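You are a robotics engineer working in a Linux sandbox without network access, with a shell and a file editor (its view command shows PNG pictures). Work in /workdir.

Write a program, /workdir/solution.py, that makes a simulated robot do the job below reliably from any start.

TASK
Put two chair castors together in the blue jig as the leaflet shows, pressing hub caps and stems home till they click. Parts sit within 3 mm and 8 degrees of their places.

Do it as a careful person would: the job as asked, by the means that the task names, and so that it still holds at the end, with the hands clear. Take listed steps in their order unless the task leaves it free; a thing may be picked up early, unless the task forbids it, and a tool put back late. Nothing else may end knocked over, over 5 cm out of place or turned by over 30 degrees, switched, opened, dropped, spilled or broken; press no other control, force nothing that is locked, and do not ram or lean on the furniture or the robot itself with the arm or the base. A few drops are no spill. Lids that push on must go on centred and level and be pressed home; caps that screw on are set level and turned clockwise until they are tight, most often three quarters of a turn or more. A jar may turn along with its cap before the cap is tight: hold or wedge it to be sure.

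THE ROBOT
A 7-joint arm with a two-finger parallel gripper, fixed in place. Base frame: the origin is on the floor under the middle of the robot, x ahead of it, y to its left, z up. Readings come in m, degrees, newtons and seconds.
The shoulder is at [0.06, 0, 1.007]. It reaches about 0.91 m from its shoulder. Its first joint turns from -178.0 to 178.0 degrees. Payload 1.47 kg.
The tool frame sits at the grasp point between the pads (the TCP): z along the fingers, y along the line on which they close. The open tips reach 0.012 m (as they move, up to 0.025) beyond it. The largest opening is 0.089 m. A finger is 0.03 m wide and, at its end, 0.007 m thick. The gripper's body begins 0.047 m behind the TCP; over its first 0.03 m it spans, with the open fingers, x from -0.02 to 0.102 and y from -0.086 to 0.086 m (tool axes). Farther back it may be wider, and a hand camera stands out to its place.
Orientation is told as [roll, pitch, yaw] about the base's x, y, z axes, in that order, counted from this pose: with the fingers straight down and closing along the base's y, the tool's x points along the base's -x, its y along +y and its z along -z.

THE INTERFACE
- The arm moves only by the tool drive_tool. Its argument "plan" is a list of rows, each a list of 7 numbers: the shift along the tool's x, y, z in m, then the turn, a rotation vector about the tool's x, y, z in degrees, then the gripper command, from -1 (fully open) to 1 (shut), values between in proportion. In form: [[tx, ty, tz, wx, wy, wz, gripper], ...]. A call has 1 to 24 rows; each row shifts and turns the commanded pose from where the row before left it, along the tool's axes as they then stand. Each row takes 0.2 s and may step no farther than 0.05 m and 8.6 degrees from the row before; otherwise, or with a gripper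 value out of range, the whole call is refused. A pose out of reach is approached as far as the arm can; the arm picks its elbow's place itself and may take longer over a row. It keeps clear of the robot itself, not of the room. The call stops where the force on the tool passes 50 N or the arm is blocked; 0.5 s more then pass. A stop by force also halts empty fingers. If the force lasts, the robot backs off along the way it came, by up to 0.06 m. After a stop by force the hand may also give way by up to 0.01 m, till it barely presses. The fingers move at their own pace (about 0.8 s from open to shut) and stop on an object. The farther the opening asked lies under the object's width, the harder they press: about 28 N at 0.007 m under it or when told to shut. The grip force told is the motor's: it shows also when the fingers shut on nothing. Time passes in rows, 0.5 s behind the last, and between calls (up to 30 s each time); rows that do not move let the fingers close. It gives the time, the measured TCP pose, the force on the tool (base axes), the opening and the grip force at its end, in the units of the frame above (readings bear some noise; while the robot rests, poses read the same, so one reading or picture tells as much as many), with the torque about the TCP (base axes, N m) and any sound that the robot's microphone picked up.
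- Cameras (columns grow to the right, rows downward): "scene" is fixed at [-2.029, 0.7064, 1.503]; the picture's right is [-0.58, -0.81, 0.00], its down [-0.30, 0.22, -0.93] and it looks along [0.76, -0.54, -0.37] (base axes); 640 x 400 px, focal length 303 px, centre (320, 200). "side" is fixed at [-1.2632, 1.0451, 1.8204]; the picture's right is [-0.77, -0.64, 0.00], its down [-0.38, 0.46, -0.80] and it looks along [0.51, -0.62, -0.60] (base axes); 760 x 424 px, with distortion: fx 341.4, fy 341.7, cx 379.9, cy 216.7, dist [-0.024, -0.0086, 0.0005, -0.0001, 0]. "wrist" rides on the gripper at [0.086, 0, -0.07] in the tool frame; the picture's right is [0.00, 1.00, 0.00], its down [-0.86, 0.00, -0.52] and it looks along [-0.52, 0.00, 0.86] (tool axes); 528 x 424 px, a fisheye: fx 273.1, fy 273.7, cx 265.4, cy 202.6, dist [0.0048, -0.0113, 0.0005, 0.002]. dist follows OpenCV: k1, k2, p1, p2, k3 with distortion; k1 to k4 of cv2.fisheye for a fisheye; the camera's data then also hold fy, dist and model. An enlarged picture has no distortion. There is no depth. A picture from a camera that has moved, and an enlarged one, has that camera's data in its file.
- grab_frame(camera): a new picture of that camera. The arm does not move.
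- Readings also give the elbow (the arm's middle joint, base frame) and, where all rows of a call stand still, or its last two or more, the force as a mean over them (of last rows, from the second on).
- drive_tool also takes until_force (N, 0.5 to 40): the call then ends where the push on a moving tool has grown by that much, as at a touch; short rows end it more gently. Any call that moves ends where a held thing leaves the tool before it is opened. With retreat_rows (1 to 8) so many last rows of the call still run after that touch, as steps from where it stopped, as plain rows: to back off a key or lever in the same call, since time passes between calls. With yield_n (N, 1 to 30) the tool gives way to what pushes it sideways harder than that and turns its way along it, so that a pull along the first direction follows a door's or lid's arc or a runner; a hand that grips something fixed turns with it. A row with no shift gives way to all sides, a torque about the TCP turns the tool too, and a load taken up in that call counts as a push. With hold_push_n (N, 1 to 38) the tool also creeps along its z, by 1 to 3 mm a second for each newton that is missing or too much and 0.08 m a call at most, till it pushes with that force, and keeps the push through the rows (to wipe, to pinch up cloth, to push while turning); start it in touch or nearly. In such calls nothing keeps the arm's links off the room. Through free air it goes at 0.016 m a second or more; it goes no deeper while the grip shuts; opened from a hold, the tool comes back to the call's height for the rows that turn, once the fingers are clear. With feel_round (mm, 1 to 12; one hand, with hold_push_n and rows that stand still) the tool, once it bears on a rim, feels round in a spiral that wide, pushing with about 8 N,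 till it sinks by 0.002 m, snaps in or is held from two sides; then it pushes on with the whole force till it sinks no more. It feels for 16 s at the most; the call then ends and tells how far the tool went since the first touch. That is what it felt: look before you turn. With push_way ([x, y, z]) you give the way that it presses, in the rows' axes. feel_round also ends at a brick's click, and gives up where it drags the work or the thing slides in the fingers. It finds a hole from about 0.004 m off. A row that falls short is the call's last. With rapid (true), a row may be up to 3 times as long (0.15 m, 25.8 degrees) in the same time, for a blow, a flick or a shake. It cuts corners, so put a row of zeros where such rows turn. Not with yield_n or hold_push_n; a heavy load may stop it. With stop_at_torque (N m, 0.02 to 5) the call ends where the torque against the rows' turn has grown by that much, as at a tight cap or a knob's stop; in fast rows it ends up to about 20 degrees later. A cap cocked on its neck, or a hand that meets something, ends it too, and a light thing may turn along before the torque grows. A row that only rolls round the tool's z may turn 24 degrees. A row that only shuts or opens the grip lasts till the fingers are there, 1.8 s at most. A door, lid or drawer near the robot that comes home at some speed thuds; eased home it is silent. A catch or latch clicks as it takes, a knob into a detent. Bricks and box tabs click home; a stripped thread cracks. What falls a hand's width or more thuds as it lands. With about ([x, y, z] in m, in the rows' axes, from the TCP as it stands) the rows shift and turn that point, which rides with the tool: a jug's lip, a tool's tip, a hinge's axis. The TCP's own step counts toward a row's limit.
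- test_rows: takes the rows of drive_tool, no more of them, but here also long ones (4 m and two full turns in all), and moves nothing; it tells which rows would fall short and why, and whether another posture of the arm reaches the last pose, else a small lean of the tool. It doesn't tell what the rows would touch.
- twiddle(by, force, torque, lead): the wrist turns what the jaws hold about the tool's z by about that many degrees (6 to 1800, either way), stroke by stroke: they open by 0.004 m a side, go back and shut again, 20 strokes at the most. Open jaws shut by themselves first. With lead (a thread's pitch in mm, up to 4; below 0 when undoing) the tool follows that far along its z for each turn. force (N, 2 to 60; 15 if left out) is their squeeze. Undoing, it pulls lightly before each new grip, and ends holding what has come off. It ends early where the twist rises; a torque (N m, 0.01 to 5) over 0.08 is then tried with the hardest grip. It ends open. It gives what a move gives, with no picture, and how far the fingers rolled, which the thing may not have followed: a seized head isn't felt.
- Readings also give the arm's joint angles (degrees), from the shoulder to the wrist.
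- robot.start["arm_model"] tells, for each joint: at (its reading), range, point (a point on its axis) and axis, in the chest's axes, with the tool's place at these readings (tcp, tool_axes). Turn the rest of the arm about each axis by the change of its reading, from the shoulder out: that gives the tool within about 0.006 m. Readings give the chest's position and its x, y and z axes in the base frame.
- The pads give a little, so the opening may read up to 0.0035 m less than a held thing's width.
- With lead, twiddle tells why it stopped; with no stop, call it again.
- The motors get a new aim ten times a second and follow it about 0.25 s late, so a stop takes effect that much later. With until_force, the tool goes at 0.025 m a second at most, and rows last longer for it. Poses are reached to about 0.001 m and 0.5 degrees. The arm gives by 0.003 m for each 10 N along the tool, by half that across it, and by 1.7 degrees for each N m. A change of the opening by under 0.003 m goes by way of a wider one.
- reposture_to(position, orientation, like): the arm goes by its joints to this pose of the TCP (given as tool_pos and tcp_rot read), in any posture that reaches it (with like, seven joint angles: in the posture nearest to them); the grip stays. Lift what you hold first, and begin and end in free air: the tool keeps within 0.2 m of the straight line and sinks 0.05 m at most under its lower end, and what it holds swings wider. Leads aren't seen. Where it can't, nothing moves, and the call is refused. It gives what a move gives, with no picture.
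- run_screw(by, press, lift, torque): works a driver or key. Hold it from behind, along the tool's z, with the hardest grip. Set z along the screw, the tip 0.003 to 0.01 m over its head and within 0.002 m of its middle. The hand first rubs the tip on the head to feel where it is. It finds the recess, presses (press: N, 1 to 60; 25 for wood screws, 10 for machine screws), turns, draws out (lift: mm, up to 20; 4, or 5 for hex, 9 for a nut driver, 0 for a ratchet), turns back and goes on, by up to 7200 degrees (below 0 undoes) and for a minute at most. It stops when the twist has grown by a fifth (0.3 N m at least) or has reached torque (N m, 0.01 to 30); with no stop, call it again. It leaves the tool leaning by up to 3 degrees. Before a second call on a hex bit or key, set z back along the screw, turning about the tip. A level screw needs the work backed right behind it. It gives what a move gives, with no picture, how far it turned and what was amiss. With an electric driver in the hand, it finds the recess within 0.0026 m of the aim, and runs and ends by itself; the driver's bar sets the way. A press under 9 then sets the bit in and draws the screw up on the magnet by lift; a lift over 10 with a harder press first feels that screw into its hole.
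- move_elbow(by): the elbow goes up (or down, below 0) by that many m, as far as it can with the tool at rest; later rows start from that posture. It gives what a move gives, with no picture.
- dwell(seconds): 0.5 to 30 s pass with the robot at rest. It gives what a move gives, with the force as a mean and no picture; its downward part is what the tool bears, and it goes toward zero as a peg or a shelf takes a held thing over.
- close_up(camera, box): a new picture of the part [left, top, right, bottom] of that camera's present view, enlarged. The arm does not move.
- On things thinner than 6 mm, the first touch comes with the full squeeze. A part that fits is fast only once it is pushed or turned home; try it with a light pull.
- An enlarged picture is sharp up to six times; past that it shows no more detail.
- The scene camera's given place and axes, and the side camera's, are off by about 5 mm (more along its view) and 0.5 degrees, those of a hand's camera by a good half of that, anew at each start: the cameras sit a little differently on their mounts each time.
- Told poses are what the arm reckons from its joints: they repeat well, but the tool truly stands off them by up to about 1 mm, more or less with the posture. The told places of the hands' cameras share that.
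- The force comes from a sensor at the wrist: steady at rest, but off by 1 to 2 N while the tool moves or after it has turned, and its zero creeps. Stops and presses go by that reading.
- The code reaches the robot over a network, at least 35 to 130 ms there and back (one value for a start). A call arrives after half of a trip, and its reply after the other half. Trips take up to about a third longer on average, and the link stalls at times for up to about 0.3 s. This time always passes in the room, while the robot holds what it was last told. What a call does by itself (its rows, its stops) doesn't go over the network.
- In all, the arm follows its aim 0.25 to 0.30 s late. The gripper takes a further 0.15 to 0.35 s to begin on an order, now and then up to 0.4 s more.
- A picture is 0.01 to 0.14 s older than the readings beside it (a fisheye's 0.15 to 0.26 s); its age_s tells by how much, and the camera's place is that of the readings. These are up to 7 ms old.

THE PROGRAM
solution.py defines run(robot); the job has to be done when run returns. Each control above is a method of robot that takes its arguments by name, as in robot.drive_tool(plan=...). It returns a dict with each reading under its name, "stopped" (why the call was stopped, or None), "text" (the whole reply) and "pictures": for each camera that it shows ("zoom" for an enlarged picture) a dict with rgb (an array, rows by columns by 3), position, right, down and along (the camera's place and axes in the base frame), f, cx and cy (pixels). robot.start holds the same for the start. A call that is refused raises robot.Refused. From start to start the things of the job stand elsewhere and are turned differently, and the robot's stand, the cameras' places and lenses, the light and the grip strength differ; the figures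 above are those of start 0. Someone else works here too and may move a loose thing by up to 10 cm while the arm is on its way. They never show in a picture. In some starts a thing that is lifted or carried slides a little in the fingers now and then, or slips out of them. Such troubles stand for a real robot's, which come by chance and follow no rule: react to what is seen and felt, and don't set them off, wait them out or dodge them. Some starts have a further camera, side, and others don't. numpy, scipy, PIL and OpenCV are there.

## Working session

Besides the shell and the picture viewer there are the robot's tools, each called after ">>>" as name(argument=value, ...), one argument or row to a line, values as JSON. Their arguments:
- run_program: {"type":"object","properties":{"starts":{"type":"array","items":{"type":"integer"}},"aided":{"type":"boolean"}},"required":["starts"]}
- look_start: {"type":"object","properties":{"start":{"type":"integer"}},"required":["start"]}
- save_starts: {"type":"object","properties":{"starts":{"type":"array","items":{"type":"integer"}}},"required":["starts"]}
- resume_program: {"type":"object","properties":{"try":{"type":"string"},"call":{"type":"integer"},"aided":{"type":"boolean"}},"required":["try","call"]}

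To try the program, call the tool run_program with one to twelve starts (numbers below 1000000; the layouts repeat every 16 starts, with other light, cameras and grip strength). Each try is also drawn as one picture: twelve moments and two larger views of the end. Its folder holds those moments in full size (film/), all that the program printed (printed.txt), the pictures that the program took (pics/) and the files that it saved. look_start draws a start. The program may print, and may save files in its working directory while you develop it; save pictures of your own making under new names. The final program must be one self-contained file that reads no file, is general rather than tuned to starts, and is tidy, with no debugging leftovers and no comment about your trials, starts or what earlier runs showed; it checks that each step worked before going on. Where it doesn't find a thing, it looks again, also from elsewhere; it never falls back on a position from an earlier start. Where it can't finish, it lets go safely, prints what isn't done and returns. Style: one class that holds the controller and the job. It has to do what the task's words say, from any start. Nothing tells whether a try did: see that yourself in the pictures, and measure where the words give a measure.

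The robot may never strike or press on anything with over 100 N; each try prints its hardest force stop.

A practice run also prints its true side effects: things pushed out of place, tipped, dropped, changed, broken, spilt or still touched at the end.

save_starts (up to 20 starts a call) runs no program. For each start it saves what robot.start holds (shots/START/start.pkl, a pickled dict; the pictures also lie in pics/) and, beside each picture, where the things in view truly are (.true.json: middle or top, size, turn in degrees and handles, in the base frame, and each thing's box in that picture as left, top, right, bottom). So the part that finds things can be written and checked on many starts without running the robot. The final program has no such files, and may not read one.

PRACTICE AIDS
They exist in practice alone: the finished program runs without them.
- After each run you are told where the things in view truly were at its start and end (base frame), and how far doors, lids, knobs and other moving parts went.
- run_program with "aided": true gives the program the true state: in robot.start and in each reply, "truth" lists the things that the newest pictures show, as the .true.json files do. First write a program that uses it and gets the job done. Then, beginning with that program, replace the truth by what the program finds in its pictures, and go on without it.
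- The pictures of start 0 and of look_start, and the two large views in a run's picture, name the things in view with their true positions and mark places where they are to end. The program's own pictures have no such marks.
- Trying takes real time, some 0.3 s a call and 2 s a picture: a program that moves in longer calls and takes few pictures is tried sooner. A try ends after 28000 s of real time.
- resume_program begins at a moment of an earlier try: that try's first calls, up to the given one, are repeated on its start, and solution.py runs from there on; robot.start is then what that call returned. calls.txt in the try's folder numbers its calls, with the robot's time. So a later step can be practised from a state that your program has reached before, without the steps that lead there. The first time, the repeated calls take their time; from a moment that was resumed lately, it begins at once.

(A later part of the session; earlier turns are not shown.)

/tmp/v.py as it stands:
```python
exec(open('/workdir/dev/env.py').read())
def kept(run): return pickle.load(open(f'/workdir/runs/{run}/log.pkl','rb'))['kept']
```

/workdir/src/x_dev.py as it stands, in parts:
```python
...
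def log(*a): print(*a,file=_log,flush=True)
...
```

```bash
cd /workdir && ls runs/037_start245 | head -20; for r in 037_start245 037_start240 037_start241 037_start252; do echo == $r; grep -B2 -A1 "snap" runs/$r/spy.txt | sed -e 's/J \[[^]]*\]//' | cut -c1-200; done
```

```text
calls.txt
film
film.png
log.pkl
log.txt
pics
printed.txt
solution.py
spy.txt
== 037_start245
753 drive_tool 4 {} t 1470.5 [0.2955, 0.6329, 0.9166] [0.1, 0.2, -135.2] F [-0.2, -0.2, 0.1] gap 0.0    
754 drive_tool 4 {} t 1471.8 [0.2952, 0.6345, 0.8425] [0.1, 0.2, -135.2] F [0.0, 0.0, 0.1] gap 0.0    
755 drive_tool 9 {'until_force': 5} t 1474.2 [0.2955, 0.6351, 0.8311] [0.1, 0.2, -135.2] F [0.0, -0.4, 2.0] gap 0.0   snap 
756 drive_tool 1 {} t 1475.0 [0.2955, 0.6348, 0.835] [0.1, 0.2, -135.2] F [0.1, 0.2, -0.1] gap 0.0    
--
792 drive_tool 4 {} t 1523.9 [0.3808, 0.5502, 0.8421] [-0.2, -0.2, -135.1] F [1.0, 0.2, -0.5] gap 0.0    
793 drive_tool 9 {'until_force': 5} t 1526.3 [0.3806, 0.5493, 0.8307] [-0.2, -0.1, -135.1] F [-0.1, 0.1, 1.9] gap 0.0    
794 drive_tool 4 {'until_force': 30} t 1527.7 [0.3806, 0.5497, 0.8298] [-0.1, -0.1, -135.1] F [0.1, -1.2, 5.2] gap 0.0   snap 
795 drive_tool 1 {} t 1528.4 [0.3802, 0.5492, 0.8304] [-0.1, -0.2, -135.1] F [0.1, -0.1, 0.1] gap 0.0    
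--
817 drive_tool 5 {'until_force': 5} t 1557.3 [0.2261, 0.5372, 0.7859] [-0.2, 0.2, -134.2] F [0.0, -0.1, -0.3] gap 0.0108    
818 drive_tool 14 {'until_force': 6} t 1560.6 [0.2417, 0.5533, 0.7862] [-0.2, 0.1, -134.2] F [-0.7, -1.1, -0.3] gap 0.0108    
819 drive_tool 4 {'until_force': 30} t 1562.0 [0.2424, 0.5545, 0.7859] [-0.1, 0.0, -134.2] F [-2.4, -3.1, 0.7] gap 0.0108   snap 
820 drive_tool 1 {} t 1563.6 [0.2423, 0.5544, 0.7858] [-0.2, 0.2, -134.2] F [0.0, 0.1, 0.1] gap 0.0176    
--
846 drive_tool 4 {'until_force': 5} t 1594.9 [0.3111, 0.4533, 0.7847] [-0.2, 0.1, -135.6] F [0.2, -0.2, -0.3] gap 0.0108    
847 drive_tool 14 {'until_force': 6} t 1598.3 [0.3273, 0.4693, 0.7856] [-0.2, 0.1, -135.6] F [-0.9, -1.2, -0.1] gap 0.0108    
848 drive_tool 4 {'until_force': 30} t 1599.7 [0.3285, 0.4704, 0.7858] [-0.2, -0.1, -135.5] F [-2.8, -3.5, 0.5] gap 0.0108   snap 
849 drive_tool 1 {} t 1601.3 [0.3285, 0.4704, 0.7859] [-0.2, -0.1, -135.5] F [-0.2, 0.2, 0.1] gap 0.0176    
== 037_start240
592 drive_tool 4 {} t 1188.2 [0.3713, 0.6408, 0.8437] [-0.3, 5.8, -135.1] F [0.0, 0.2, 0.5] gap 0.0    
593 drive_tool 9 {'until_force': 5} t 1190.5 [0.3717, 0.6414, 0.8322] [0.3, 6.2, -135.0] F [-0.4, -0.8, 2.9] gap 0.0    
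594 drive_tool 4 {'until_force': 30} t 1191.9 [0.3719, 0.6421, 0.8316] [0.3, 6.2, -135.0] F [-0.7, -0.9, 4.8] gap 0.0   snap 
595 drive_tool 1 {} t 1192.7 [0.3719, 0.6419, 0.8321] [0.4, 6.1, -135.0] F [-0.2, 0.0, 0.0] gap 0.0    
--
631 drive_tool 4 {} t 1241.7 [0.4508, 0.5494, 0.8438] [-0.1, 0.0, -134.7] F [0.0, 0.3, 0.3] gap 0.0    
632 drive_tool 10 {'until_force': 5} t 1244.2 [0.4509, 0.5499, 0.8309] [-0.1, 0.1, -134.7] F [0.0, -0.4, 2.7] gap 0.0    
633 drive_tool 4 {'until_force': 30} t 1245.6 [0.4509, 0.55, 0.83] [-0.1, 0.1, -134.7] F [-0.6, -0.8, 4.9] gap 0.0   snap 
634 drive_tool 1 {} t 1246.4 [0.4507, 0.5499, 0.8305] [-0.1, 0.0, -134.7] F [-0.1, 0.0, 0.0] gap 0.0    
--
656 drive_tool 5 {'until_force': 5} t 1276.3 [0.2961, 0.5372, 0.786] [0.1, 0.5, -135.0] F [-0.1, 0.0, -0.3] gap 0.0108    
657 drive_tool 14 {'until_force': 6} t 1279.7 [0.3109, 0.5547, 0.786] [0.1, 0.4, -135.0] F [-0.2, -0.7, -0.6] gap 0.0108    
658 drive_tool 4 {'until_force': 30} t 1281.1 [0.3124, 0.5556, 0.7857] [0.2, 0.2, -135.1] F [-2.8, -4.4, 0.3] gap 0.0104   snap 
659 drive_tool 1 {} t 1282.7 [0.3125, 0.5559, 0.7858] [0.2, 0.2, -135.0] F [0.1, 0.1, 0.0] gap 0.0177    
--
683 drive_tool 5 {'until_force': 5} t 1314.2 [0.382, 0.4532, 0.7872] [-0.2, 0.4, -134.1] F [-0.1, -0.1, -0.3] gap 0.0108    
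684 drive_tool 14 {'until_force': 6} t 1317.7 [0.3984, 0.4696, 0.7873] [-0.3, -0.2, -134.1] F [-1.5, -1.1, -0.2] gap 0.0108    
685 drive_tool 4 {'until_force': 30} t 1319.1 [0.3995, 0.4704, 0.7872] [-0.3, -0.4, -134.0] F [-3.4, -4.9, 0.9] gap 0.0108   snap 
686 drive_tool 1 {} t 1321.1 [0.3994, 0.4701, 0.7872] [-0.2, -0.4, -134.0] F [0.0, 0.0, -0.1] gap 0.0177    
== 037_start241
814 drive_tool 4 {} t 1886.1 [0.3665, 0.4943, 0.8433] [0.1, 0.1, -135.2] F [-0.2, -0.1, 0.0] gap 0.0    
815 drive_tool 9 {'until_force': 5} t 1888.5 [0.3661, 0.4944, 0.831] [0.1, 0.3, -135.2] F [0.1, -0.1, 2.6] gap 0.0    
816 drive_tool 4 {'until_force': 30} t 1889.9 [0.3659, 0.4943, 0.8296] [0.0, 0.3, -135.2] F [-0.7, 0.1, 4.7] gap 0.0   snap 
817 drive_tool 1 {} t 1891.5 [0.3655, 0.4938, 0.8313] [0.1, 0.1, -135.2] F [0.1, 0.0, 0.3] gap 0.0    
--
861 drive_tool 4 {} t 1950.7 [0.451, 0.4082, 0.8423] [-0.1, -0.1, -134.8] F [0.2, 0.6, 0.2] gap 0.0    
862 drive_tool 9 {'until_force': 5} t 1953.1 [0.4519, 0.41, 0.8308] [-0.1, 0.0, -134.8] F [-0.1, -0.2, 1.6] gap 0.0    
863 drive_tool 4 {'until_force': 30} t 1954.6 [0.4518, 0.4103, 0.8297] [-0.1, 0.0, -134.8] F [-1.2, -0.8, 5.5] gap 0.0   snap 
864 drive_tool 1 {} t 1955.4 [0.4517, 0.4099, 0.8312] [-0.1, -0.1, -134.8] F [0.1, 0.3, -0.1] gap 0.0    
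--
886 drive_tool 4 {'until_force': 5} t 1985.5 [0.2975, 0.3972, 0.7882] [-0.1, 0.5, -134.8] F [0.4, 0.0, -0.6] gap 0.0108    
887 drive_tool 14 {'until_force': 6} t 1988.9 [0.3127, 0.4137, 0.7881] [-0.1, 0.4, -134.8] F [-1.1, -1.4, -0.3] gap 0.0108    
888 drive_tool 4 {'until_force': 30} t 1990.4 [0.3138, 0.4147, 0.7879] [-0.1, 0.3, -134.7] F [-3.4, -4.8, 1.3] gap 0.0108   snap 
889 drive_tool 1 {} t 1992.6 [0.3136, 0.4145, 0.7879] [-0.1, 0.3, -134.7] F [-0.1, 0.0, 0.3] gap 0.0176    
--
913 drive_tool 5 {'until_force': 5} t 2024.3 [0.3821, 0.3125, 0.7872] [-0.2, 0.5, -134.2] F [-0.2, -0.2, -0.5] gap 0.0108    
914 drive_tool 14 {'until_force': 6} t 2027.8 [0.3973, 0.3284, 0.7873] [-0.2, 0.4, -134.2] F [-0.5, -1.0, -0.7] gap 0.0108    
915 drive_tool 4 {'until_force': 30} t 2029.2 [0.3986, 0.3292, 0.7871] [0.0, 0.3, -134.2] F [-2.6, -3.6, -0.6] gap 0.0108   snap 
916 drive_tool 1 {} t 2030.8 [0.3986, 0.3291, 0.7872] [0.0, 0.3, -134.2] F [0.0, 0.1, 0.2] gap 0.0176    
== 037_start252
479 drive_tool 4 {} t 879.4 [0.3658, 0.5638, 0.8429] [0.1, 0.0, -135.1] F [0.1, 0.5, 0.2] gap 0.0    
480 drive_tool 9 {'until_force': 5} t 881.8 [0.3661, 0.5647, 0.8307] [0.0, 0.1, -135.0] F [-0.2, -0.4, 1.7] gap 0.0    
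481 drive_tool 4 {'until_force': 30} t 883.1 [0.3662, 0.5653, 0.8297] [0.0, 0.1, -135.0] F [-0.5, -0.6, 4.5] gap 0.0   snap 
482 drive_tool 1 {} t 883.9 [0.3661, 0.5648, 0.8316] [0.1, 0.0, -135.0] F [0.0, 0.1, -0.2] gap 0.0    
--
507 drive_tool 1 {} t 916.1 [0.4515, 0.4802, 0.8405] [-0.2, 0.4, -135.0] F [-0.2, 0.2, 0.2] gap 0.0216    
508 drive_tool 4 {'until_force': 5} t 917.5 [0.4517, 0.4805, 0.8329] [-0.2, 0.4, -135.0] F [0.2, 0.1, -0.3] gap 0.0216    
509 drive_tool 9 {'until_force': 6} t 920.0 [0.4519, 0.4793, 0.8204] [-0.2, 0.3, -134.9] F [-0.5, 0.2, 0.4] gap 0.0216   snap 
510 drive_tool 1 {} t 921.2 [0.4517, 0.4791, 0.8199] [-0.2, 0.3, -134.9] F [0.1, -0.1, 0.0] gap 0.0288    
--
554 drive_tool 5 {'until_force': 5} t 985.9 [0.2961, 0.4676, 0.786] [0.0, -0.8, -135.1] F [-0.2, 0.0, -0.3] gap 0.0108    
555 drive_tool 14 {'until_force': 6} t 989.3 [0.3121, 0.4834, 0.787] [0.0, -0.8, -135.0] F [-0.1, 0.0, -0.7] gap 0.0108    
556 drive_tool 4 {'until_force': 30} t 990.6 [0.3139, 0.4848, 0.7868] [0.0, -0.9, -135.0] F [-2.1, -2.1, 0.6] gap 0.0108   snap 
557 drive_tool 1 {} t 992.2 [0.3149, 0.4858, 0.787] [0.0, -0.9, -135.0] F [0.0, 0.3, 0.1] gap 0.0176    
--
581 drive_tool 5 {'until_force': 5} t 1023.1 [0.3802, 0.3826, 0.7855] [0.0, -0.1, -134.9] F [0.2, 0.0, -0.6] gap 0.0108    
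582 drive_tool 14 {'until_force': 6} t 1026.5 [0.3972, 0.3981, 0.7871] [0.0, -0.1, -134.9] F [-0.3, -0.5, -0.6] gap 0.0108    
583 drive_tool 4 {'until_force': 30} t 1027.9 [0.3987, 0.3991, 0.7862] [0.0, -0.2, -134.9] F [-2.2, -2.1, 0.0] gap 0.0108   snap 
584 drive_tool 1 {} t 1029.1 [0.3997, 0.4002, 0.7876] [0.0, -0.2, -134.9] F [0.3, 0.5, -0.1] gap 0.0176    
```

```bash
cd /workdir && grep -n -E "147[0-9]\.[0-9]" runs/037_start245/calls.txt | cut -c1-200; cat > solution.py <<'E'
def run(robot):
    r = robot.start
    print(r["t"], r["tool_pos"], r["wrist_force"], r.get("heard"))
    for i in range(3):
        r = robot.drive_tool(plan=[[0, 0, 0.001, 0, 0, 0, 1]] * 3 + [[0, 0, 0, 0, 0, 0, 1]] * 2, until_force=30)
        print(r["t"], r["tool_pos"], r["wrist_force"], r.get("heard"), r["stopped"])
    r = robot.drive_tool(plan=[[0, 0, -0.02, 0, 0, 0, 1]] * 4)
E
```

```text
753:753 1470.5 s drive_tool
754:754 1471.8 s drive_tool
755:755 1474.2 s drive_tool
756:756 1475.0 s drive_tool
757:757 1476.6 s drive_tool
758:758 1477.9 s drive_tool
759:759 1479.3 s drive_tool
760:760 1479.3 s close_up
```

>>> resume_program(
  try="037_start245",
  call=755,
)

```text
start 245: the program ran to its end; ended at 1480 s after 4 calls; force stops 0; side effects: none; picture: runs/038_start245/film.png
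truly, at the start (base frame, m): castor axle middle [0.232, 0.361, 0.759], turned 16.0 degrees; grey castor wheel middle [0.094, 0.598, 0.739], turned -69.0 degrees; grey castor wheel middle [-0.037, 0.641, 0.739], turned 12.0 degrees; castor body middle [0.166, 0.72, 0.757], turned -58.0 degrees; brake disc middle [0.166, 0.494, 0.752], turned -45.0 degrees; castor axle middle [0.048, 0.669, 0.759], turned -8.0 degrees; grey castor wheel middle [0.389, 0.348, 0.739], turned -46.0 degrees; grey castor wheel middle [0.4, 0.25, 0.739], turned 150.0 degrees; castor body middle [0.512, 0.483, 0.757], turned -30.0 degrees; brake disc middle [0.254, 0.407, 0.752], turned -45.0 degrees; hub cap middle [0.32, 0.755, 0.736], turned 138.0 degrees; castor stem middle [0.147, 0.536, 0.758], turned -45.0 degrees; hub cap middle [0.525, 0.346, 0.736], turned 9.0 degrees; castor stem middle [0.296, 0.387, 0.758], turned -45.0 degrees; castor parts board middle [0.221, 0.462, 0.743], turned -45.0 degrees
truly, at the end (base frame, m): castor axle middle [0.381, 0.55, 0.771], turned 17.0 degrees; grey castor wheel middle [0.381, 0.55, 0.784], turned -78.0 degrees; grey castor wheel middle [0.38, 0.55, 0.755], turned 109.0 degrees; castor body middle [0.287, 0.618, 0.769], turned -46.0 degrees; brake disc middle [0.381, 0.55, 0.772], turned -44.0 degrees; castor axle middle [0.296, 0.635, 0.771], turned -9.0 degrees; grey castor wheel middle [0.296, 0.635, 0.755], turned -46.0 degrees; grey castor wheel middle [0.296, 0.635, 0.784], turned 90.0 degrees; castor body middle [0.372, 0.533, 0.769], turned -44.0 degrees; brake disc middle [0.296, 0.635, 0.772], turned 25.0 degrees; hub cap middle [0.32, 0.755, 0.736], turned 138.0 degrees; castor stem middle [0.147, 0.536, 0.758], turned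 -45.0 degrees; hub cap middle [0.296, 0.635, 0.801], turned -92.0 degrees; castor stem middle [0.296, 0.387, 0.758], turned -45.0 degrees; body rest middle [0.17, 0.724, 0.745], turned -58.0 degrees; castor parts board middle [0.221, 0.462, 0.743], turned -45.0 degrees
1474.2 [0.2955, 0.6352, 0.8312] [0.0, -0.4, 2.0] snap
1475.8 [0.2954, 0.6352, 0.8311] [-0.4, -0.5, 5.8] None None
1477.3 [0.2954, 0.6361, 0.8309] [-0.8, -1.8, 9.5] None None
1478.9 [0.2955, 0.6365, 0.8308] [-1.4, -2.4, 12.4] None None
```

```bash
cd /workdir && python - <<'E'
import glob,re
rows=[]
for f in sorted(glob.glob('runs/0[1-3]*/log.txt')):
    L=open(f).read().split('\n'); kind=None
    for i,l in enumerate(L):
        if l and not l.startswith(' '): kind=l.split()[0]
        if l.startswith('   press') and kind=='cap':
            b=L[i-1].split(); a=L[i+1].split() if i+1<len(L) else []
            left=L[i-2].strip()[:40]
            rows.append((f[5:17],left,b[1] if b and b[0]=='proud' else '?',l.strip()[6:],a[1] if a and a[0]=='proud' else '?'))
for r in rows[-70:]: print(*r,sep=' | ')
E
```

```text
013_start4/l | ! 300 None {'heard': 'snap'} | ? | d: left [1.53 0.85 0.52] [-0.4, -1.7, 10.0] None | ?
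013_start4/l | lowered: left [ 0.07 -0.09  1.26] [-0.6, | ? | d: left [1.13 1.26 0.33] [-2.6, -2.5, 12.5] snap | ?
013_start5/l | lowered: left [ 0.57 -0.16  0.94] [-0.4, | ? | d: left [-0.59  0.8   0.06] [-0.9, -0.9, 7.6] snap | ?
013_start5/l | lowered: left [-0.55  0.67  1.2 ] [0.0,  | ? | d: left [0.47 0.76 0.46] [-1.4, -1.3, 8.5] snap | ?
013_start6/l | ! 298 None {'heard': 'snap'} | ? | d: left [-0.06  0.88  0.33] [-0.6, -2.2, 7.9] None | ?
013_start6/l | ! 327 None {'heard': 'snap'} | ? | d: left [0.7  0.85 0.23] [-1.2, -1.6, 7.3] None | ?
013_start7/l | lowered: left [ 0.54 -0.1   1.31] [-0.6, | ? | d: left [0.56 0.77 0.26] [-1.7, -1.3, 7.6] snap | ?
014_start0/l | hold [-1.7  0.   0.9] [ 0.  -0.3  0. ] q | ? | 3 [0.3 1.2 0.5] [0.1, -1.3, 5.1] True | ?
014_start0/l | hold [-1.3 -0.   1.1] [0.  0.2 0. ] q 0. | ? | 3 [0.5 0.5 0.5] [-0.5, -0.1, 5.3] True | ?
014_start1/l | hold [-1.1 -0.   1.2] [-0.  -0.3 -0. ] q | ? | 3 [0.2 0.7 0.2] [-1.2, -0.9, 6.3] True | ?
014_start1/l | hold [-0.6  0.   0.6] [-0.  -0.3 -0. ] q | ? | 3 [0.1 1.2 0.5] [-1.1, -1.4, 6.4] True | ?
014_start15/ | hold [-1.1  0.   1. ] [-0.  -0.2 -0. ] q | ? | 3 [ 0.5 -0.6  0.9] [-0.2, -0.8, 5.6] True | ?
014_start15/ | hold [-1.  -0.   0.2] [-0.  -0.5 -0. ] q | ? | 3 [0.9 1.5 0.5] [0.3, 0.1, 4.7] True | ?
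014_start3/l | hold [-3.6 -0.   3.3] [ 0.  -0.1  0. ] q | ? | 3 [-0.3 -0.3  0.4] [0.5, -0.2, 3.5] True | ?
014_start5/l | hold [-0.3  0.   0.2] [ 0.  -0.3  0. ] q | ? | 3 [ 0.6 -0.6  0.4] [-0.4, -1.0, 5.3] True | ?
015_start8/l | insert: left 3.0 of 7.0 [-0.5, -1.0, 4.0 | ? | 0 [-70.3  10.7  83.3] [0.0, -0.2, 4.8] True None | ?
015_start8/l | insert: left 0.5 of 7.0 [-0.3, -0.1, 0.3 | ? | 0 [49.2 10.3 83.5] [-0.7, -0.8, 5.4] True None | ?
015_start9/l | insert: left 0.3 of 7.0 [0.3, 0.2, 0.4]  | ? | 0 [-69.4  11.   83.9] [0.3, -0.5, 4.6] True None | ?
015_start9/l | insert: left 0.9 of 7.0 [-0.1, -0.2, 0.7 | ? | 0 [49.6 11.3 84. ] [-0.9, -1.2, 5.9] True None | ?
016_start10/ | insert: left 0.3 of 7.0 [-0.1, 0.3, 0.3] | ? | 0 [50.1 10.1 83.6] [-0.7, -0.8, 4.6] True None | ?
016_start2/l | insert: left 0.4 of 7.0 [-0.3, 0.0, 1.5] | ? | 0 [-70.9  11.2  83.2] [-0.6, -0.7, 5.1] True None | ?
016_start9/l | insert: left 0.1 of 7.0 [0.0, 0.0, 0.5]  | ? | 0 [49.1 10.6 83.8] [-1.0, -1.2, 5.4] True None | ?
021_start7/l | left 2.5 of 7 [-0.7, -0.5, 3.1] | 1.4 | [-0.4, -1.5, 5.3] True snap | 0.8
021_start9/l | left 2.5 of 7 [0.5, -1.1, 4.0] | 1.2 | [-0.5, -0.4, 4.9] True snap | 0.4
023_start103 | left 0.2 of 7 [-0.3, 0.1, 1.0] | 1.6 | [-0.9, -0.8, 4.8] True snap | 0.6
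023_start107 | left 0.9 of 7 [-0.3, -0.6, 1.6] | 1.2 | [0.3, 1.0, 4.1] True snap | 0.5
023_start98/ | left 0.5 of 7 [-0.2, -0.4, 1.0] | 1.1 | [-0.6, -1.4, 4.9] True snap | 0.6
023_start98/ | left 3.0 of 7 [-0.6, -1.4, 4.2] | 1.2 | [-0.5, -0.3, 5.1] True snap | 0.6
024_start11/ | left 2.9 of 7 [-1.3, -0.9, 4.1] | 1.0 | [0.5, 0.0, 4.9] True snap | 0.4
024_start11/ | left 2.5 of 7 [-0.5, -1.3, 4.4] | 0.9 | [-0.4, -0.3, 3.5] True snap | 0.6
024_start2/l | left 1.0 of 7 [-0.2, 0.2, 0.6] | 1.2 | [0.3, 1.0, 4.5] True snap | 0.6
024_start4/l | left 2.6 of 7 [-0.1, -0.6, 0.4] | 1.2 | [-0.8, -0.6, 5.2] True snap | 0.5
024_start4/l | left 0.8 of 7 [-0.1, 0.0, 0.4] | 1.2 | [-0.6, -1.0, 6.4] True snap | 0.6
024_start7/l | left 0.8 of 7 [-0.2, -0.1, 0.8] | 1.5 | [-0.8, -1.0, 5.3] True snap | 0.5
024_start7/l | left 0.7 of 7 [-0.3, -0.4, 0.1] | 1.3 | [-1.1, -1.3, 6.0] True snap | 0.6
025_start201 | left 3.0 of 7 [-0.7, -1.2, 4.1] | 1.2 | [-0.7, -1.4, 6.4] True snap | 0.4
025_start202 | left 1.1 of 7 [0.3, -0.2, 2.2] | 1.3 | [-0.7, -1.5, 5.5] True snap | 0.6
025_start202 | left 1.3 of 7 [0.3, -0.2, 0.4] | 1.2 | [-1.1, -1.2, 5.4] True snap | 0.4
025_start204 | left 0.3 of 7 [-0.2, -0.1, 0.8] | 0.7 | [-0.4, -0.5, 3.4] True snap | -0.0
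025_start205 | left 0.4 of 7 [-0.2, -0.3, -0.3] | 0.9 | [-0.5, -1.2, 5.6] True snap | 0.2
025_start205 | left 0.2 of 7 [-0.1, -0.1, -0.1] | 1.0 | [-1.1, -1.3, 5.9] True snap | -0.0
025_start206 | left 0.9 of 7 [-0.2, 0.0, 1.6] | 1.4 | [-0.1, -0.7, 4.1] True snap | 0.7
025_start206 | left 0.7 of 7 [-0.1, 0.0, 2.0] | 1.3 | [-1.0, -1.2, 6.1] True snap | 0.7
025_start208 | left 0.4 of 7 [0.3, -0.1, 0.7] | 1.4 | [-0.1, -0.8, 4.7] True snap | 0.5
025_start211 | left 1.1 of 7 [0.4, 0.0, 1.5] | 1.1 | [-0.8, -1.5, 5.3] True snap | 0.3
026_start1/l | left 0.6 of 7 [0.0, 0.0, 0.8] | 1.2 | [-0.6, -1.5, 5.4] True snap | 0.2
026_start13/ | left 2.9 of 7 [-0.6, -1.2, 3.9] | 1.2 | [-0.8, -1.1, 5.5] True snap | 0.5
026_start13/ | left 0.5 of 7 [-0.5, -0.1, 1.5] | 1.0 | [-1.1, -0.9, 5.5] True snap | 0.2
026_start200 | left 1.4 of 7 [-0.3, -0.5, 2.4] | 1.5 | [-0.8, -1.3, 5.0] True snap | 0.7
026_start200 | left 1.3 of 7 [0.3, 0.2, 0.3] | 1.5 | [-0.9, -1.1, 5.5] True snap | 0.7
026_start6/l | left 2.7 of 7 [-0.8, -0.5, 2.6] | 1.4 | [-0.5, -1.0, 5.2] True snap | 0.4
027_start209 | left 0.9 of 7 [-0.1, -0.1, 1.8] | 1.4 | [-0.5, -1.3, 5.6] True snap | 0.4
027_start212 | left 0.3 of 7 [0.0, 0.1, 0.1] | 1.1 | [-1.1, -0.2, 3.9] True snap | 0.4
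027_start213 | left 0.1 of 7 [-0.3, -0.4, 0.3] | 1.5 | [0.2, -0.6, 3.9] True snap | 0.3
027_start214 | left 0.5 of 7 [-0.1, -0.3, 0.3] | 1.2 | [-0.7, -1.3, 4.7] True snap | 0.3
027_start216 | left 1.4 of 7 [0.4, 0.3, 2.6] | 1.5 | [0.3, -0.1, 4.0] True snap | 0.8
027_start221 | left 0.7 of 7 [-0.5, -0.5, 0.9] | 1.1 | [-1.1, -1.8, 6.3] True snap | 0.3
028_start226 | left 0.6 of 7 [-0.3, -0.4, 0.9] | 1.5 | [-0.4, -1.0, 5.4] True snap | 0.5
028_start227 | left 2.0 of 7 [-0.2, -0.7, 2.1] | 1.3 | [-0.8, -0.6, 5.0] True snap | 0.5
028_start227 | left 1.0 of 7 [0.1, 0.7, 1.1] | 1.4 | [-0.8, -0.9, 4.3] True snap | 0.4
028_start231 | left 0.1 of 7 [0.5, -0.2, 0.7] | 1.1 | [-0.3, -0.6, 3.8] True snap | 0.2
028_start239 | left 0.1 of 7 [-0.1, -0.1, 0.8] | 1.3 | [0.0, -0.2, 5.0] True snap | 0.5
037_start240 | left 0.6 of 7 [0.2, 0.0, 0.9] | 0.8 | [-0.7, -0.9, 4.8] True snap | 0.0
037_start240 | left 0.1 of 7 [-0.4, -0.2, 0.9] | 0.9 | [-0.6, -0.8, 4.9] True snap | 0.3
037_start241 | left 0.5 of 7 [-0.1, -0.2, 0.1] | 1.2 | [-0.7, 0.1, 4.7] True snap | 0.6
037_start241 | left 0.3 of 7 [-0.5, 0.4, 0.9] | 1.1 | [-1.2, -0.8, 5.5] True snap | 0.5
037_start243 | left 0.1 of 7 [-0.3, -0.1, 0.1] | 1.2 | [-0.3, -0.4, 4.4] True snap | 0.1
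037_start245 | left 1.1 of 7 [-0.6, -0.8, 3.3] | 1.5 | [0.0, -0.4, 2.0] True snap | 1.6
037_start245 | left 1.2 of 7 [0.2, -0.2, 2.1] | 1.3 | [0.1, -1.2, 5.2] True snap | 0.7
037_start252 | left 3.0 of 7 [-0.8, -0.8, 4.6] | 1.1 | [-0.5, -0.6, 4.5] True snap | 0.4
```

```bash
cd /workdir && cat /tmp/10.py | head -40; OMP_NUM_THREADS=1 python - <<'E'
import pickle
exec(open('/workdir/src/main.py').read())
d=pickle.load(open('runs/037_start245/log.pkl','rb'))
v=[k for k in d['kept'] if k[0]=='inspect' and k[2]=='cap']
print([k[6] for k in v])
ims=[cv2.resize(k[1].rgb[k[1].rgb.shape[0]//4:-k[1].rgb.shape[0]//4,k[1].rgb.shape[1]//4:-k[1].rgb.shape[1]//4],(450,450),interpolation=cv2.INTER_CUBIC) for k in v[-4:]]
cv2.imwrite('/tmp/a.png',np.vstack([np.hstack(ims[:2]),np.hstack(ims[2:])])[...,::-1])
E
```

```text
exec(open('/tmp/v.py').read())
ims=[]
def crop(v,k,pose,r=0.06,text='',size=320,draw=True):
    p=project(v,carry(pose,k.middle)); h=int(r/pixel_size(v,pose[:3,3]))
    im=ov(v,[(k.solids,pose)] if draw else [],1.0,1.4,spacing=2.5*MM)
    H,W=im.shape[:2]; x,y=int(W-p[0]),int(H-p[1]); im=cv2.copyMakeBorder(im,500,500,500,500,0)[y+500-h:y+500+h,x+500-h:x+500+h]
    im=cv2.resize(im,(size,size),interpolation=cv2.INTER_CUBIC); cv2.putText(im,text,(5,18),0,0.6,(255,0,0),2); return im
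if __name__=='__main__':
    for run,kind,sel in eval(sys.argv[1]):
        K=[k for k in kept(run) if k[0]=='examine' and k[2]==kind]; print(len(K)//2,[k[6] for k in K[::2]])
        for i in sel:
            for k in K[2*i:2*i+2]: ims.append(crop(k[1],KINDS[kind],k[3],text='%s %d'%(run[4:],k[6])))
    sheet(ims,4)
[636, 751, 760, 789, 799]
```

View /tmp/a.png

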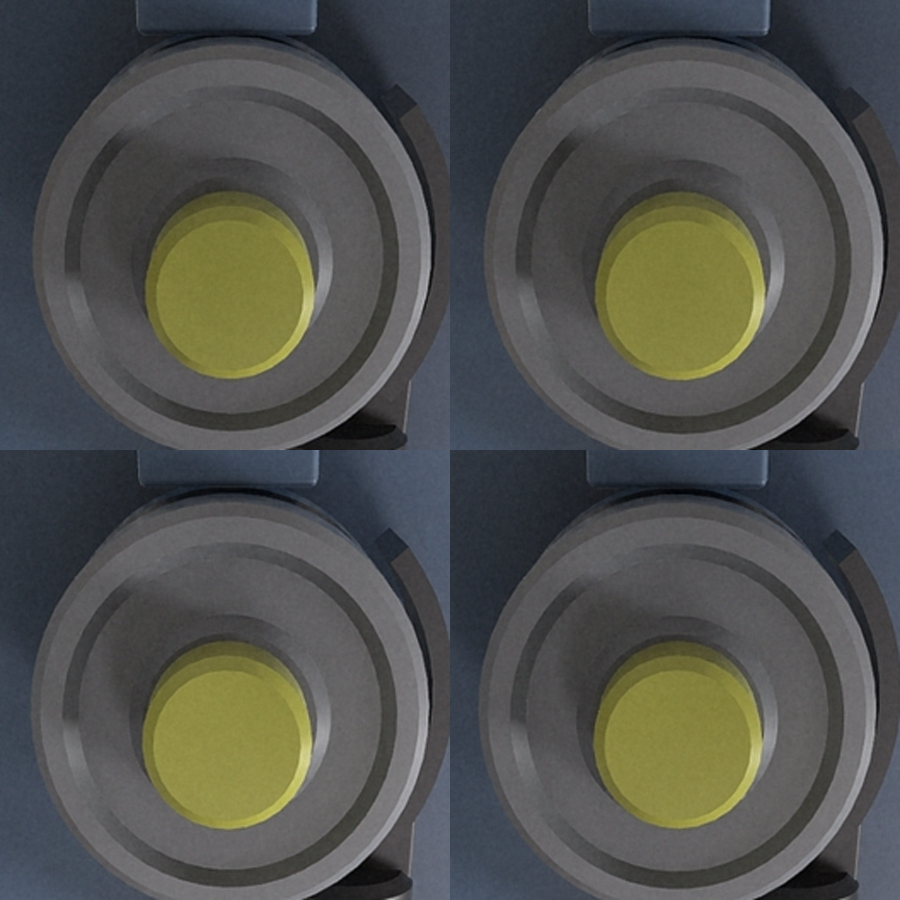

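```bash
cd /workdir && cat > solution.py <<'E'
def run(robot):
    r = robot.start
    print(r["t"], r["tool_pos"], r["wrist_force"], r.get("heard"))
    r = robot.drive_tool(plan=[[0, 0, 0.001, 0, 0, 0, 1]] + [[0, 0, 0.002, 0, 0, 0, 1]] * 7 + [[0, 0, 0.001, 0, 0, 0, 1]], until_force=12)
    print(r["t"], r["tool_pos"], r["wrist_force"], r.get("heard"), r["stopped"])
    r = robot.drive_tool(plan=[[0, 0, -0.02, 0, 0, 0, 1]] * 4)
E
```

```text
(no output)
```

>>> resume_program(
  try="037_start245",
  call=754,
)

```text
start 245: the program ran to its end; ended at 1476 s after 2 calls; force stops 0; side effects: none; picture: runs/039_start245/film.png
truly, at the start (base frame, m): castor axle middle [0.232, 0.361, 0.759], turned 16.0 degrees; grey castor wheel middle [0.094, 0.598, 0.739], turned -69.0 degrees; grey castor wheel middle [-0.037, 0.641, 0.739], turned 12.0 degrees; castor body middle [0.166, 0.72, 0.757], turned -58.0 degrees; brake disc middle [0.166, 0.494, 0.752], turned -45.0 degrees; castor axle middle [0.048, 0.669, 0.759], turned -8.0 degrees; grey castor wheel middle [0.389, 0.348, 0.739], turned -46.0 degrees; grey castor wheel middle [0.4, 0.25, 0.739], turned 150.0 degrees; castor body middle [0.512, 0.483, 0.757], turned -30.0 degrees; brake disc middle [0.254, 0.407, 0.752], turned -45.0 degrees; hub cap middle [0.32, 0.755, 0.736], turned 138.0 degrees; castor stem middle [0.147, 0.536, 0.758], turned -45.0 degrees; hub cap middle [0.525, 0.346, 0.736], turned 9.0 degrees; castor stem middle [0.296, 0.387, 0.758], turned -45.0 degrees; castor parts board middle [0.221, 0.462, 0.743], turned -45.0 degrees
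truly, at the end (base frame, m): castor axle middle [0.381, 0.55, 0.771], turned 17.0 degrees; grey castor wheel middle [0.381, 0.55, 0.784], turned -78.0 degrees; grey castor wheel middle [0.38, 0.55, 0.755], turned 109.0 degrees; castor body middle [0.287, 0.618, 0.769], turned -47.0 degrees; brake disc middle [0.381, 0.55, 0.772], turned -44.0 degrees; castor axle middle [0.296, 0.635, 0.771], turned -9.0 degrees; grey castor wheel middle [0.296, 0.635, 0.755], turned -46.0 degrees; grey castor wheel middle [0.296, 0.635, 0.784], turned 90.0 degrees; castor body middle [0.372, 0.533, 0.769], turned -44.0 degrees; brake disc middle [0.296, 0.635, 0.772], turned 24.0 degrees; hub cap middle [0.32, 0.755, 0.736], turned 138.0 degrees; castor stem middle [0.147, 0.536, 0.758], turned -45.0 degrees; hub cap middle [0.296, 0.635, 0.799], turned -92.0 degrees; castor stem middle [0.296, 0.387, 0.758], turned -45.0 degrees; body rest middle [0.17, 0.724, 0.745], turned -58.0 degrees; castor parts board middle [0.221, 0.462, 0.743], turned -45.0 degrees
1471.8 [0.2953, 0.6344, 0.8426] [0.0, 0.0, 0.1] None
1474.2 [0.2958, 0.6355, 0.8298] [-0.3, -1.1, 3.7] snap None
```

```bash
cd /workdir; grep -n -A32 "^cap" runs/037_start241/log.txt | cut -c1-130 | sed -n 1,75p; sed -e 's/J \[[^]]*\]//' runs/037_start241/spy.txt | awk '$1>=760 && $1<=812' | grep "until_force': 6" -B1 -A1 | cut -c1-210; sed -e 's/J \[[^]]*\]//' runs/037_start252/spy.txt | awk '$1>=465 && $1<=475' | cut -c1-210
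```

```text
186:cap 1 t=1794 call 741
187-   confirm cap [ 168.9 -147.2  -16. ] q 0.94
188-   grip 10.0 tilt 0 open 12
189-   confirm cap [ 168.9 -147.5  -16. ] q 0.89
190-   take True gap 22.0
191-   hold [-1.5 -0.1  1.5] [ 0.  -0.1 -0. ] q 0.84 gap 22.0
192-   left 3.3 of 7 [-0.8, -1.1, 4.3]
193-   hold [-0.1  0.   0.1] [-0.  0. -0.] q 0.85 gap 22.0
194-   left 3.3 of 7 [-0.7, -1.2, 4.2]
195-   hold [ 0.1  0.  -0.1] [-0. -0. -0.] q 0.83 gap 22.0
196-   left 3.4 of 7 [-0.5, -0.4, 0.5]
197-   hold [ 0.1  0.  -0.1] [-0.  0. -0.] q 0.84 gap 22.0
198-   left 3.5 of 7 [-0.5, -0.4, 0.5]
199-   hold [ 0.1 -0.  -0.1] [-0.   0.2 -0. ] q 0.80 gap 22.0
200-   left 3.6 of 7 [0.0, -0.8, 0.5]
201-   hold [-0.1  0.   0.1] [ 0.  -0.1  0. ] q 0.85 gap 22.0
202-   left 3.6 of 7 [0.0, -0.8, 0.5]
203-   hold [ 0.1 -0.  -2.1] [-0.  -0.1 -0. ] q 0.84 gap 21.6
204-   left 5.0 of 7 [-0.3, 0.1, 5.6]
205-   hold [-0.1  0.   0.1] [-0.  0. -0.] q 0.88 gap 21.6
206-   left 0.5 of 7 [-0.1, -0.2, 0.1]
207-   proud 1.2 [0.  0.5 1.2] m 0.84
208-   press [-0.7, 0.1, 4.7] True snap
209-   proud 0.6 [-0.2  0.5  0.6] m 0.85
210:cap 1 t=1896 call 821
211-   confirm cap [  98.8 -228.8  -16. ] q 0.94
212-   grip 10.0 tilt 0 open 12
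213-   confirm cap [  98.6 -228.9  -16. ] q 0.91
214-   take True gap 22.0
215-   hold [-1.5 -0.   1.6] [-0.  -0.4 -0. ] q 0.80 gap 21.6
216-   left 3.5 of 7 [-0.8, -0.8, 3.8]
217-   hold [ 0.2  0.  -0.3] [-0.  -0.1 -0. ] q 0.83 gap 21.6
218-   left 0.3 of 7 [-0.5, 0.4, 0.9]
219-   proud 1.1 [-0.2  0.4  1.1] m 0.86
220-   press [-1.2, -0.8, 5.5] True snap
221-   proud 0.5 [-0.3  0.5  0.5] m 0.86
222-stem 1 t=1960 call 868
223-   confirm stem [-105.4 -159.6   12. ] q 0.68
224-   grip 10.0 tilt 0 open 12
225-   confirm stem [-105.4 -159.8   12. ] q 0.70
226-   take True gap 10.8
227-   hold [-1.1  0.2  1.6] [-0.  -0.4  0.2] q 0.69 gap 10.8
228-   left 0.4 of 18 [-1.1, -1.4, -0.3]
229-   press [-3.4, -4.8, 1.3] True snap
230-   proud -0.8 [-0.3  0.8 -0.3] m 0.66
231-stem 1 t=1998 call 894
232-   confirm stem [ 104.7 -159.4   12. ] q 0.74
233-   grip 10.0 tilt 0 open 12
234-   confirm stem [ 104.5 -159.8   12. ] q 0.69
235-   take True gap 10.8
236-   hold [-1.2  0.5  1.4] [-0.  -0.6  0.7] q 0.69 gap 10.8
237-   left 0.7 of 18 [-0.5, -1.0, -0.7]
238-   press [-2.6, -3.6, -0.6] True snap
239-   proud -1.1 [ 0.1  1.1 -0.3] m 0.68
240-real 3227 cpu 1564 rss 346
763 drive_tool 5 {'until_force': 5} t 1825.2 [0.3673, 0.4958, 0.8329] [0.0, -0.1, -135.2] F [0.0, 0.0, 0.0] gap 0.022    
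764 drive_tool 9 {'until_force': 6} t 1827.6 [0.3683, 0.4961, 0.8242] [0.0, 0.0, -135.2] F [-0.8, -1.1, 4.3] gap 0.022    
765 drive_tool 4 {} t 1829.0 [0.368, 0.4954, 0.829] [0.0, -0.1, -135.2] F [0.1, 0.1, -0.1] gap 0.022    
--
770 drive_tool 5 {'until_force': 5} t 1833.8 [0.3678, 0.4954, 0.8333] [0.0, -0.1, -135.2] F [-0.1, 0.1, -0.2] gap 0.022    
771 drive_tool 9 {'until_force': 6} t 1836.2 [0.3685, 0.4963, 0.8243] [0.0, 0.0, -135.2] F [-0.7, -1.2, 4.2] gap 0.022    
772 drive_tool 4 {} t 1837.7 [0.3681, 0.495, 0.8292] [0.0, -0.1, -135.2] F [-0.1, -0.2, -0.1] gap 0.022    
--
778 drive_tool 5 {'until_force': 5} t 1843.2 [0.3687, 0.493, 0.8337] [0.0, -0.1, -135.2] F [-0.1, 0.3, 0.4] gap 0.022    
779 drive_tool 9 {'until_force': 6} t 1846.0 [0.3693, 0.4949, 0.8243] [0.0, -0.1, -135.2] F [-0.5, -0.4, 0.5] gap 0.022    stopped in row 9: the force on the tool changed by as much as was aske
781 drive_tool 4 {} t 1847.6 [0.3693, 0.4942, 0.8325] [0.0, -0.1, -135.2] F [0.2, 0.1, -0.3] gap 0.022    
--
787 drive_tool 4 {'until_force': 5} t 1853.0 [0.3657, 0.4963, 0.8319] [0.0, -0.1, -135.2] F [-0.2, -0.3, -0.2] gap 0.022    
788 drive_tool 8 {'until_force': 6} t 1855.4 [0.3666, 0.4965, 0.8244] [0.0, -0.1, -135.2] F [0.0, -0.8, 0.5] gap 0.022    stopped in row 8: the force on the tool changed by as much as was aske
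790 drive_tool 4 {} t 1857.0 [0.3666, 0.4966, 0.8326] [0.0, -0.1, -135.2] F [0.0, 0.1, -0.1] gap 0.022    
--
796 drive_tool 4 {'until_force': 5} t 1862.5 [0.3685, 0.4963, 0.8304] [0.0, -0.1, -135.2] F [0.1, 0.2, 0.2] gap 0.0216    
797 drive_tool 8 {'until_force': 6} t 1864.7 [0.3692, 0.4972, 0.8237] [-0.1, 0.1, -135.2] F [-0.3, 0.1, 5.6] gap 0.0216    
798 drive_tool 4 {} t 1866.1 [0.3685, 0.496, 0.8274] [0.0, -0.1, -135.2] F [0.1, -0.2, -0.2] gap 0.0216    
--
804 drive_tool 4 {'until_force': 5} t 1871.5 [0.3658, 0.4931, 0.8304] [0.0, -0.1, -135.2] F [-0.1, 0.0, -0.1] gap 0.0216    
805 drive_tool 8 {'until_force': 6} t 1873.8 [0.3672, 0.4942, 0.8193] [0.0, -0.1, -135.2] F [-0.1, -0.2, 0.1] gap 0.0216    
806 drive_tool 1 {} t 1875.0 [0.3672, 0.4942, 0.8194] [0.0, -0.1, -135.2] F [-0.1, -0.1, 0.0] gap 0.0288    
465 drive_tool 1 {} t 860.6 [0.3668, 0.5648, 0.8396] [0.1, -0.1, -135.1] F [0.1, 0.2, 0.2] gap 0.0216    
466 drive_tool 3 {} t 861.8 [0.3669, 0.565, 0.84] [0.1, -0.1, -135.1] F [0.1, 0.1, 0.0] gap 0.0216    
468 drive_tool 1 {} t 862.7 [0.3669, 0.5652, 0.8409] [0.1, -0.1, -135.1] F [0.1, 0.0, 0.1] gap 0.0216    
469 drive_tool 4 {'until_force': 5} t 864.1 [0.367, 0.5653, 0.8331] [0.1, -0.1, -135.1] F [0.1, -0.3, 0.4] gap 0.0216    
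470 drive_tool 9 {'until_force': 6} t 866.5 [0.3667, 0.5654, 0.8241] [0.0, 0.0, -135.1] F [-0.8, -0.8, 4.6] gap 0.0216    
471 drive_tool 1 {} t 868.5 [0.3666, 0.5653, 0.8237] [0.1, -0.1, -135.1] F [0.1, 0.4, -0.1] gap 0.0288    
472 drive_tool 4 {} t 869.9 [0.3664, 0.5651, 0.8413] [0.1, -0.1, -135.0] F [0.0, 0.0, -0.6] gap 0.0288    
473 drive_tool 4 {} t 871.8 [0.3671, 0.5653, 0.9127] [0.0, 0.0, -135.0] F [-0.2, 0.3, -0.3] gap 0.0889    
474 drive_tool 4 {} t 873.2 [0.3358, 0.5295, 0.9129] [0.1, 0.1, -135.0] F [-0.1, 0.5, -0.2] gap 0.0889    
475 drive_tool 4 {} t 874.6 [0.3359, 0.5312, 0.9128] [0.1, 0.0, -135.0] F [-0.2, 0.3, -0.6] gap 0.0889    
```

```bash
cd /workdir && python - <<'E'
import glob,re,collections
import numpy as np
res=collections.defaultdict(collections.Counter); holds=collections.defaultdict(list); multi=[]
for f in sorted(glob.glob('runs/02[3-9]*/log.txt')+glob.glob('runs/03[0-7]*/log.txt')):
    kind=None; lefts=[]; first=None
    for l in open(f).read().split('\n')+['end']:
        if l and not l.startswith(' '):
            if lefts:
                res[kind][len(lefts)]+=1; holds[kind].append((*first,len(lefts)))
                if len(lefts)>1: multi.append((f[5:17],kind,first,lefts))
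            kind=l.split()[0]; lefts=[]; first=None
        if l.startswith('   hold') and first is None: first=[float(x) for x in re.findall(r'-?\d+\.\d*',l)[:3]]
        if l.startswith('   left'): lefts.append(float(l.split()[1]))
for k in res:
    h=np.array(holds[k]); print(k,sorted(res[k].items()),'median',np.median(h[:,:3],0),'p10',np.percentile(h[:,:3],10,0).round(1),'p90',np.percentile(h[:,:3],90,0).round(1))
for m in multi: print(*m)
E
```

```text
axle [(1, 74), (2, 3), (3, 2), (4, 1), (10, 1)] median [-0.6  0.   0.9] p10 [-1.2 -0.2 -0.1] p90 [0.  0.1 2.2]
wheel [(1, 139), (2, 2)] median [-0.2  0.   0.2] p10 [-0.6  0.  -0.2] p90 [0.2 0.1 0.6]
body [(1, 79)] median [-0.5 -0.1  0.3] p10 [-0.9 -0.1 -0.1] p90 [-0.1  0.   0.6]
disc [(1, 63), (2, 3)] median [-0.5  0.   0.3] p10 [-1.   0.  -0.6] p90 [0.2 0.1 0.9]
cap [(1, 46), (2, 3), (3, 1), (4, 1), (8, 1)] median [-1.2  0.   1. ] p10 [-1.8  0.   0.2] p90 [-0.6  0.1  1.8]
stem [(1, 65)] median [-0.6  0.1  0.8] p10 [-1.  -0.2  0.3] p90 [-0.   0.5  1.4]
023_start98/ axle [-0.3, 0.0, 0.4] [1.9, 8.4, 9.1, 1.3]
023_start98/ disc [-1.0, -0.0, 0.9] [8.3, 8.3]
024_start4/l cap [-1.7, -0.1, 1.8] [3.5, 4.5, 2.7, 2.6]
024_start7/l axle [3.0, -0.1, -4.6] [7.7, 3.5, 0.5]
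025_start201 disc [-0.7, 0.0, 0.5] [9.1, 9.1]
025_start202 axle [2.1, 0.1, -4.3] [4.3, -0.2]
025_start206 axle [-0.2, 0.0, 0.1] [1.9, -0.0]
025_start206 cap [-1.0, -0.0, 0.9] [3.4, 4.1, 0.7]
026_start1/l axle [2.8, 0.1, -5.6] [9.5, 3.8, 9.9, 8.8, 2.5, 4.0, 10.5, 6.0, 10.5, 0.3]
026_start13/ cap [-1.1, -0.0, 0.8] [3.5, 0.5]
027_start209 axle [1.6, 0.0, -3.4] [3.4, 4.9, 0.0]
028_start231 wheel [-0.6, 0.0, 0.3] [34.6, 34.6]
028_start231 disc [-1.3, -0.0, 0.6] [8.0, 8.0]
028_start234 wheel [-1.0, -0.0, 0.9] [34.5, 34.5]
037_start240 axle [-0.6, 0.1, 0.4] [2.0, -0.1]
037_start241 cap [-1.5, -0.1, 1.5] [3.3, 3.3, 3.4, 3.5, 3.6, 3.6, 5.0, 0.5]
037_start241 cap [-1.5, -0.0, 1.6] [3.5, 0.3]
037_start252 cap [-1.1, 0.0, 1.0] [3.6, 3.0]
```

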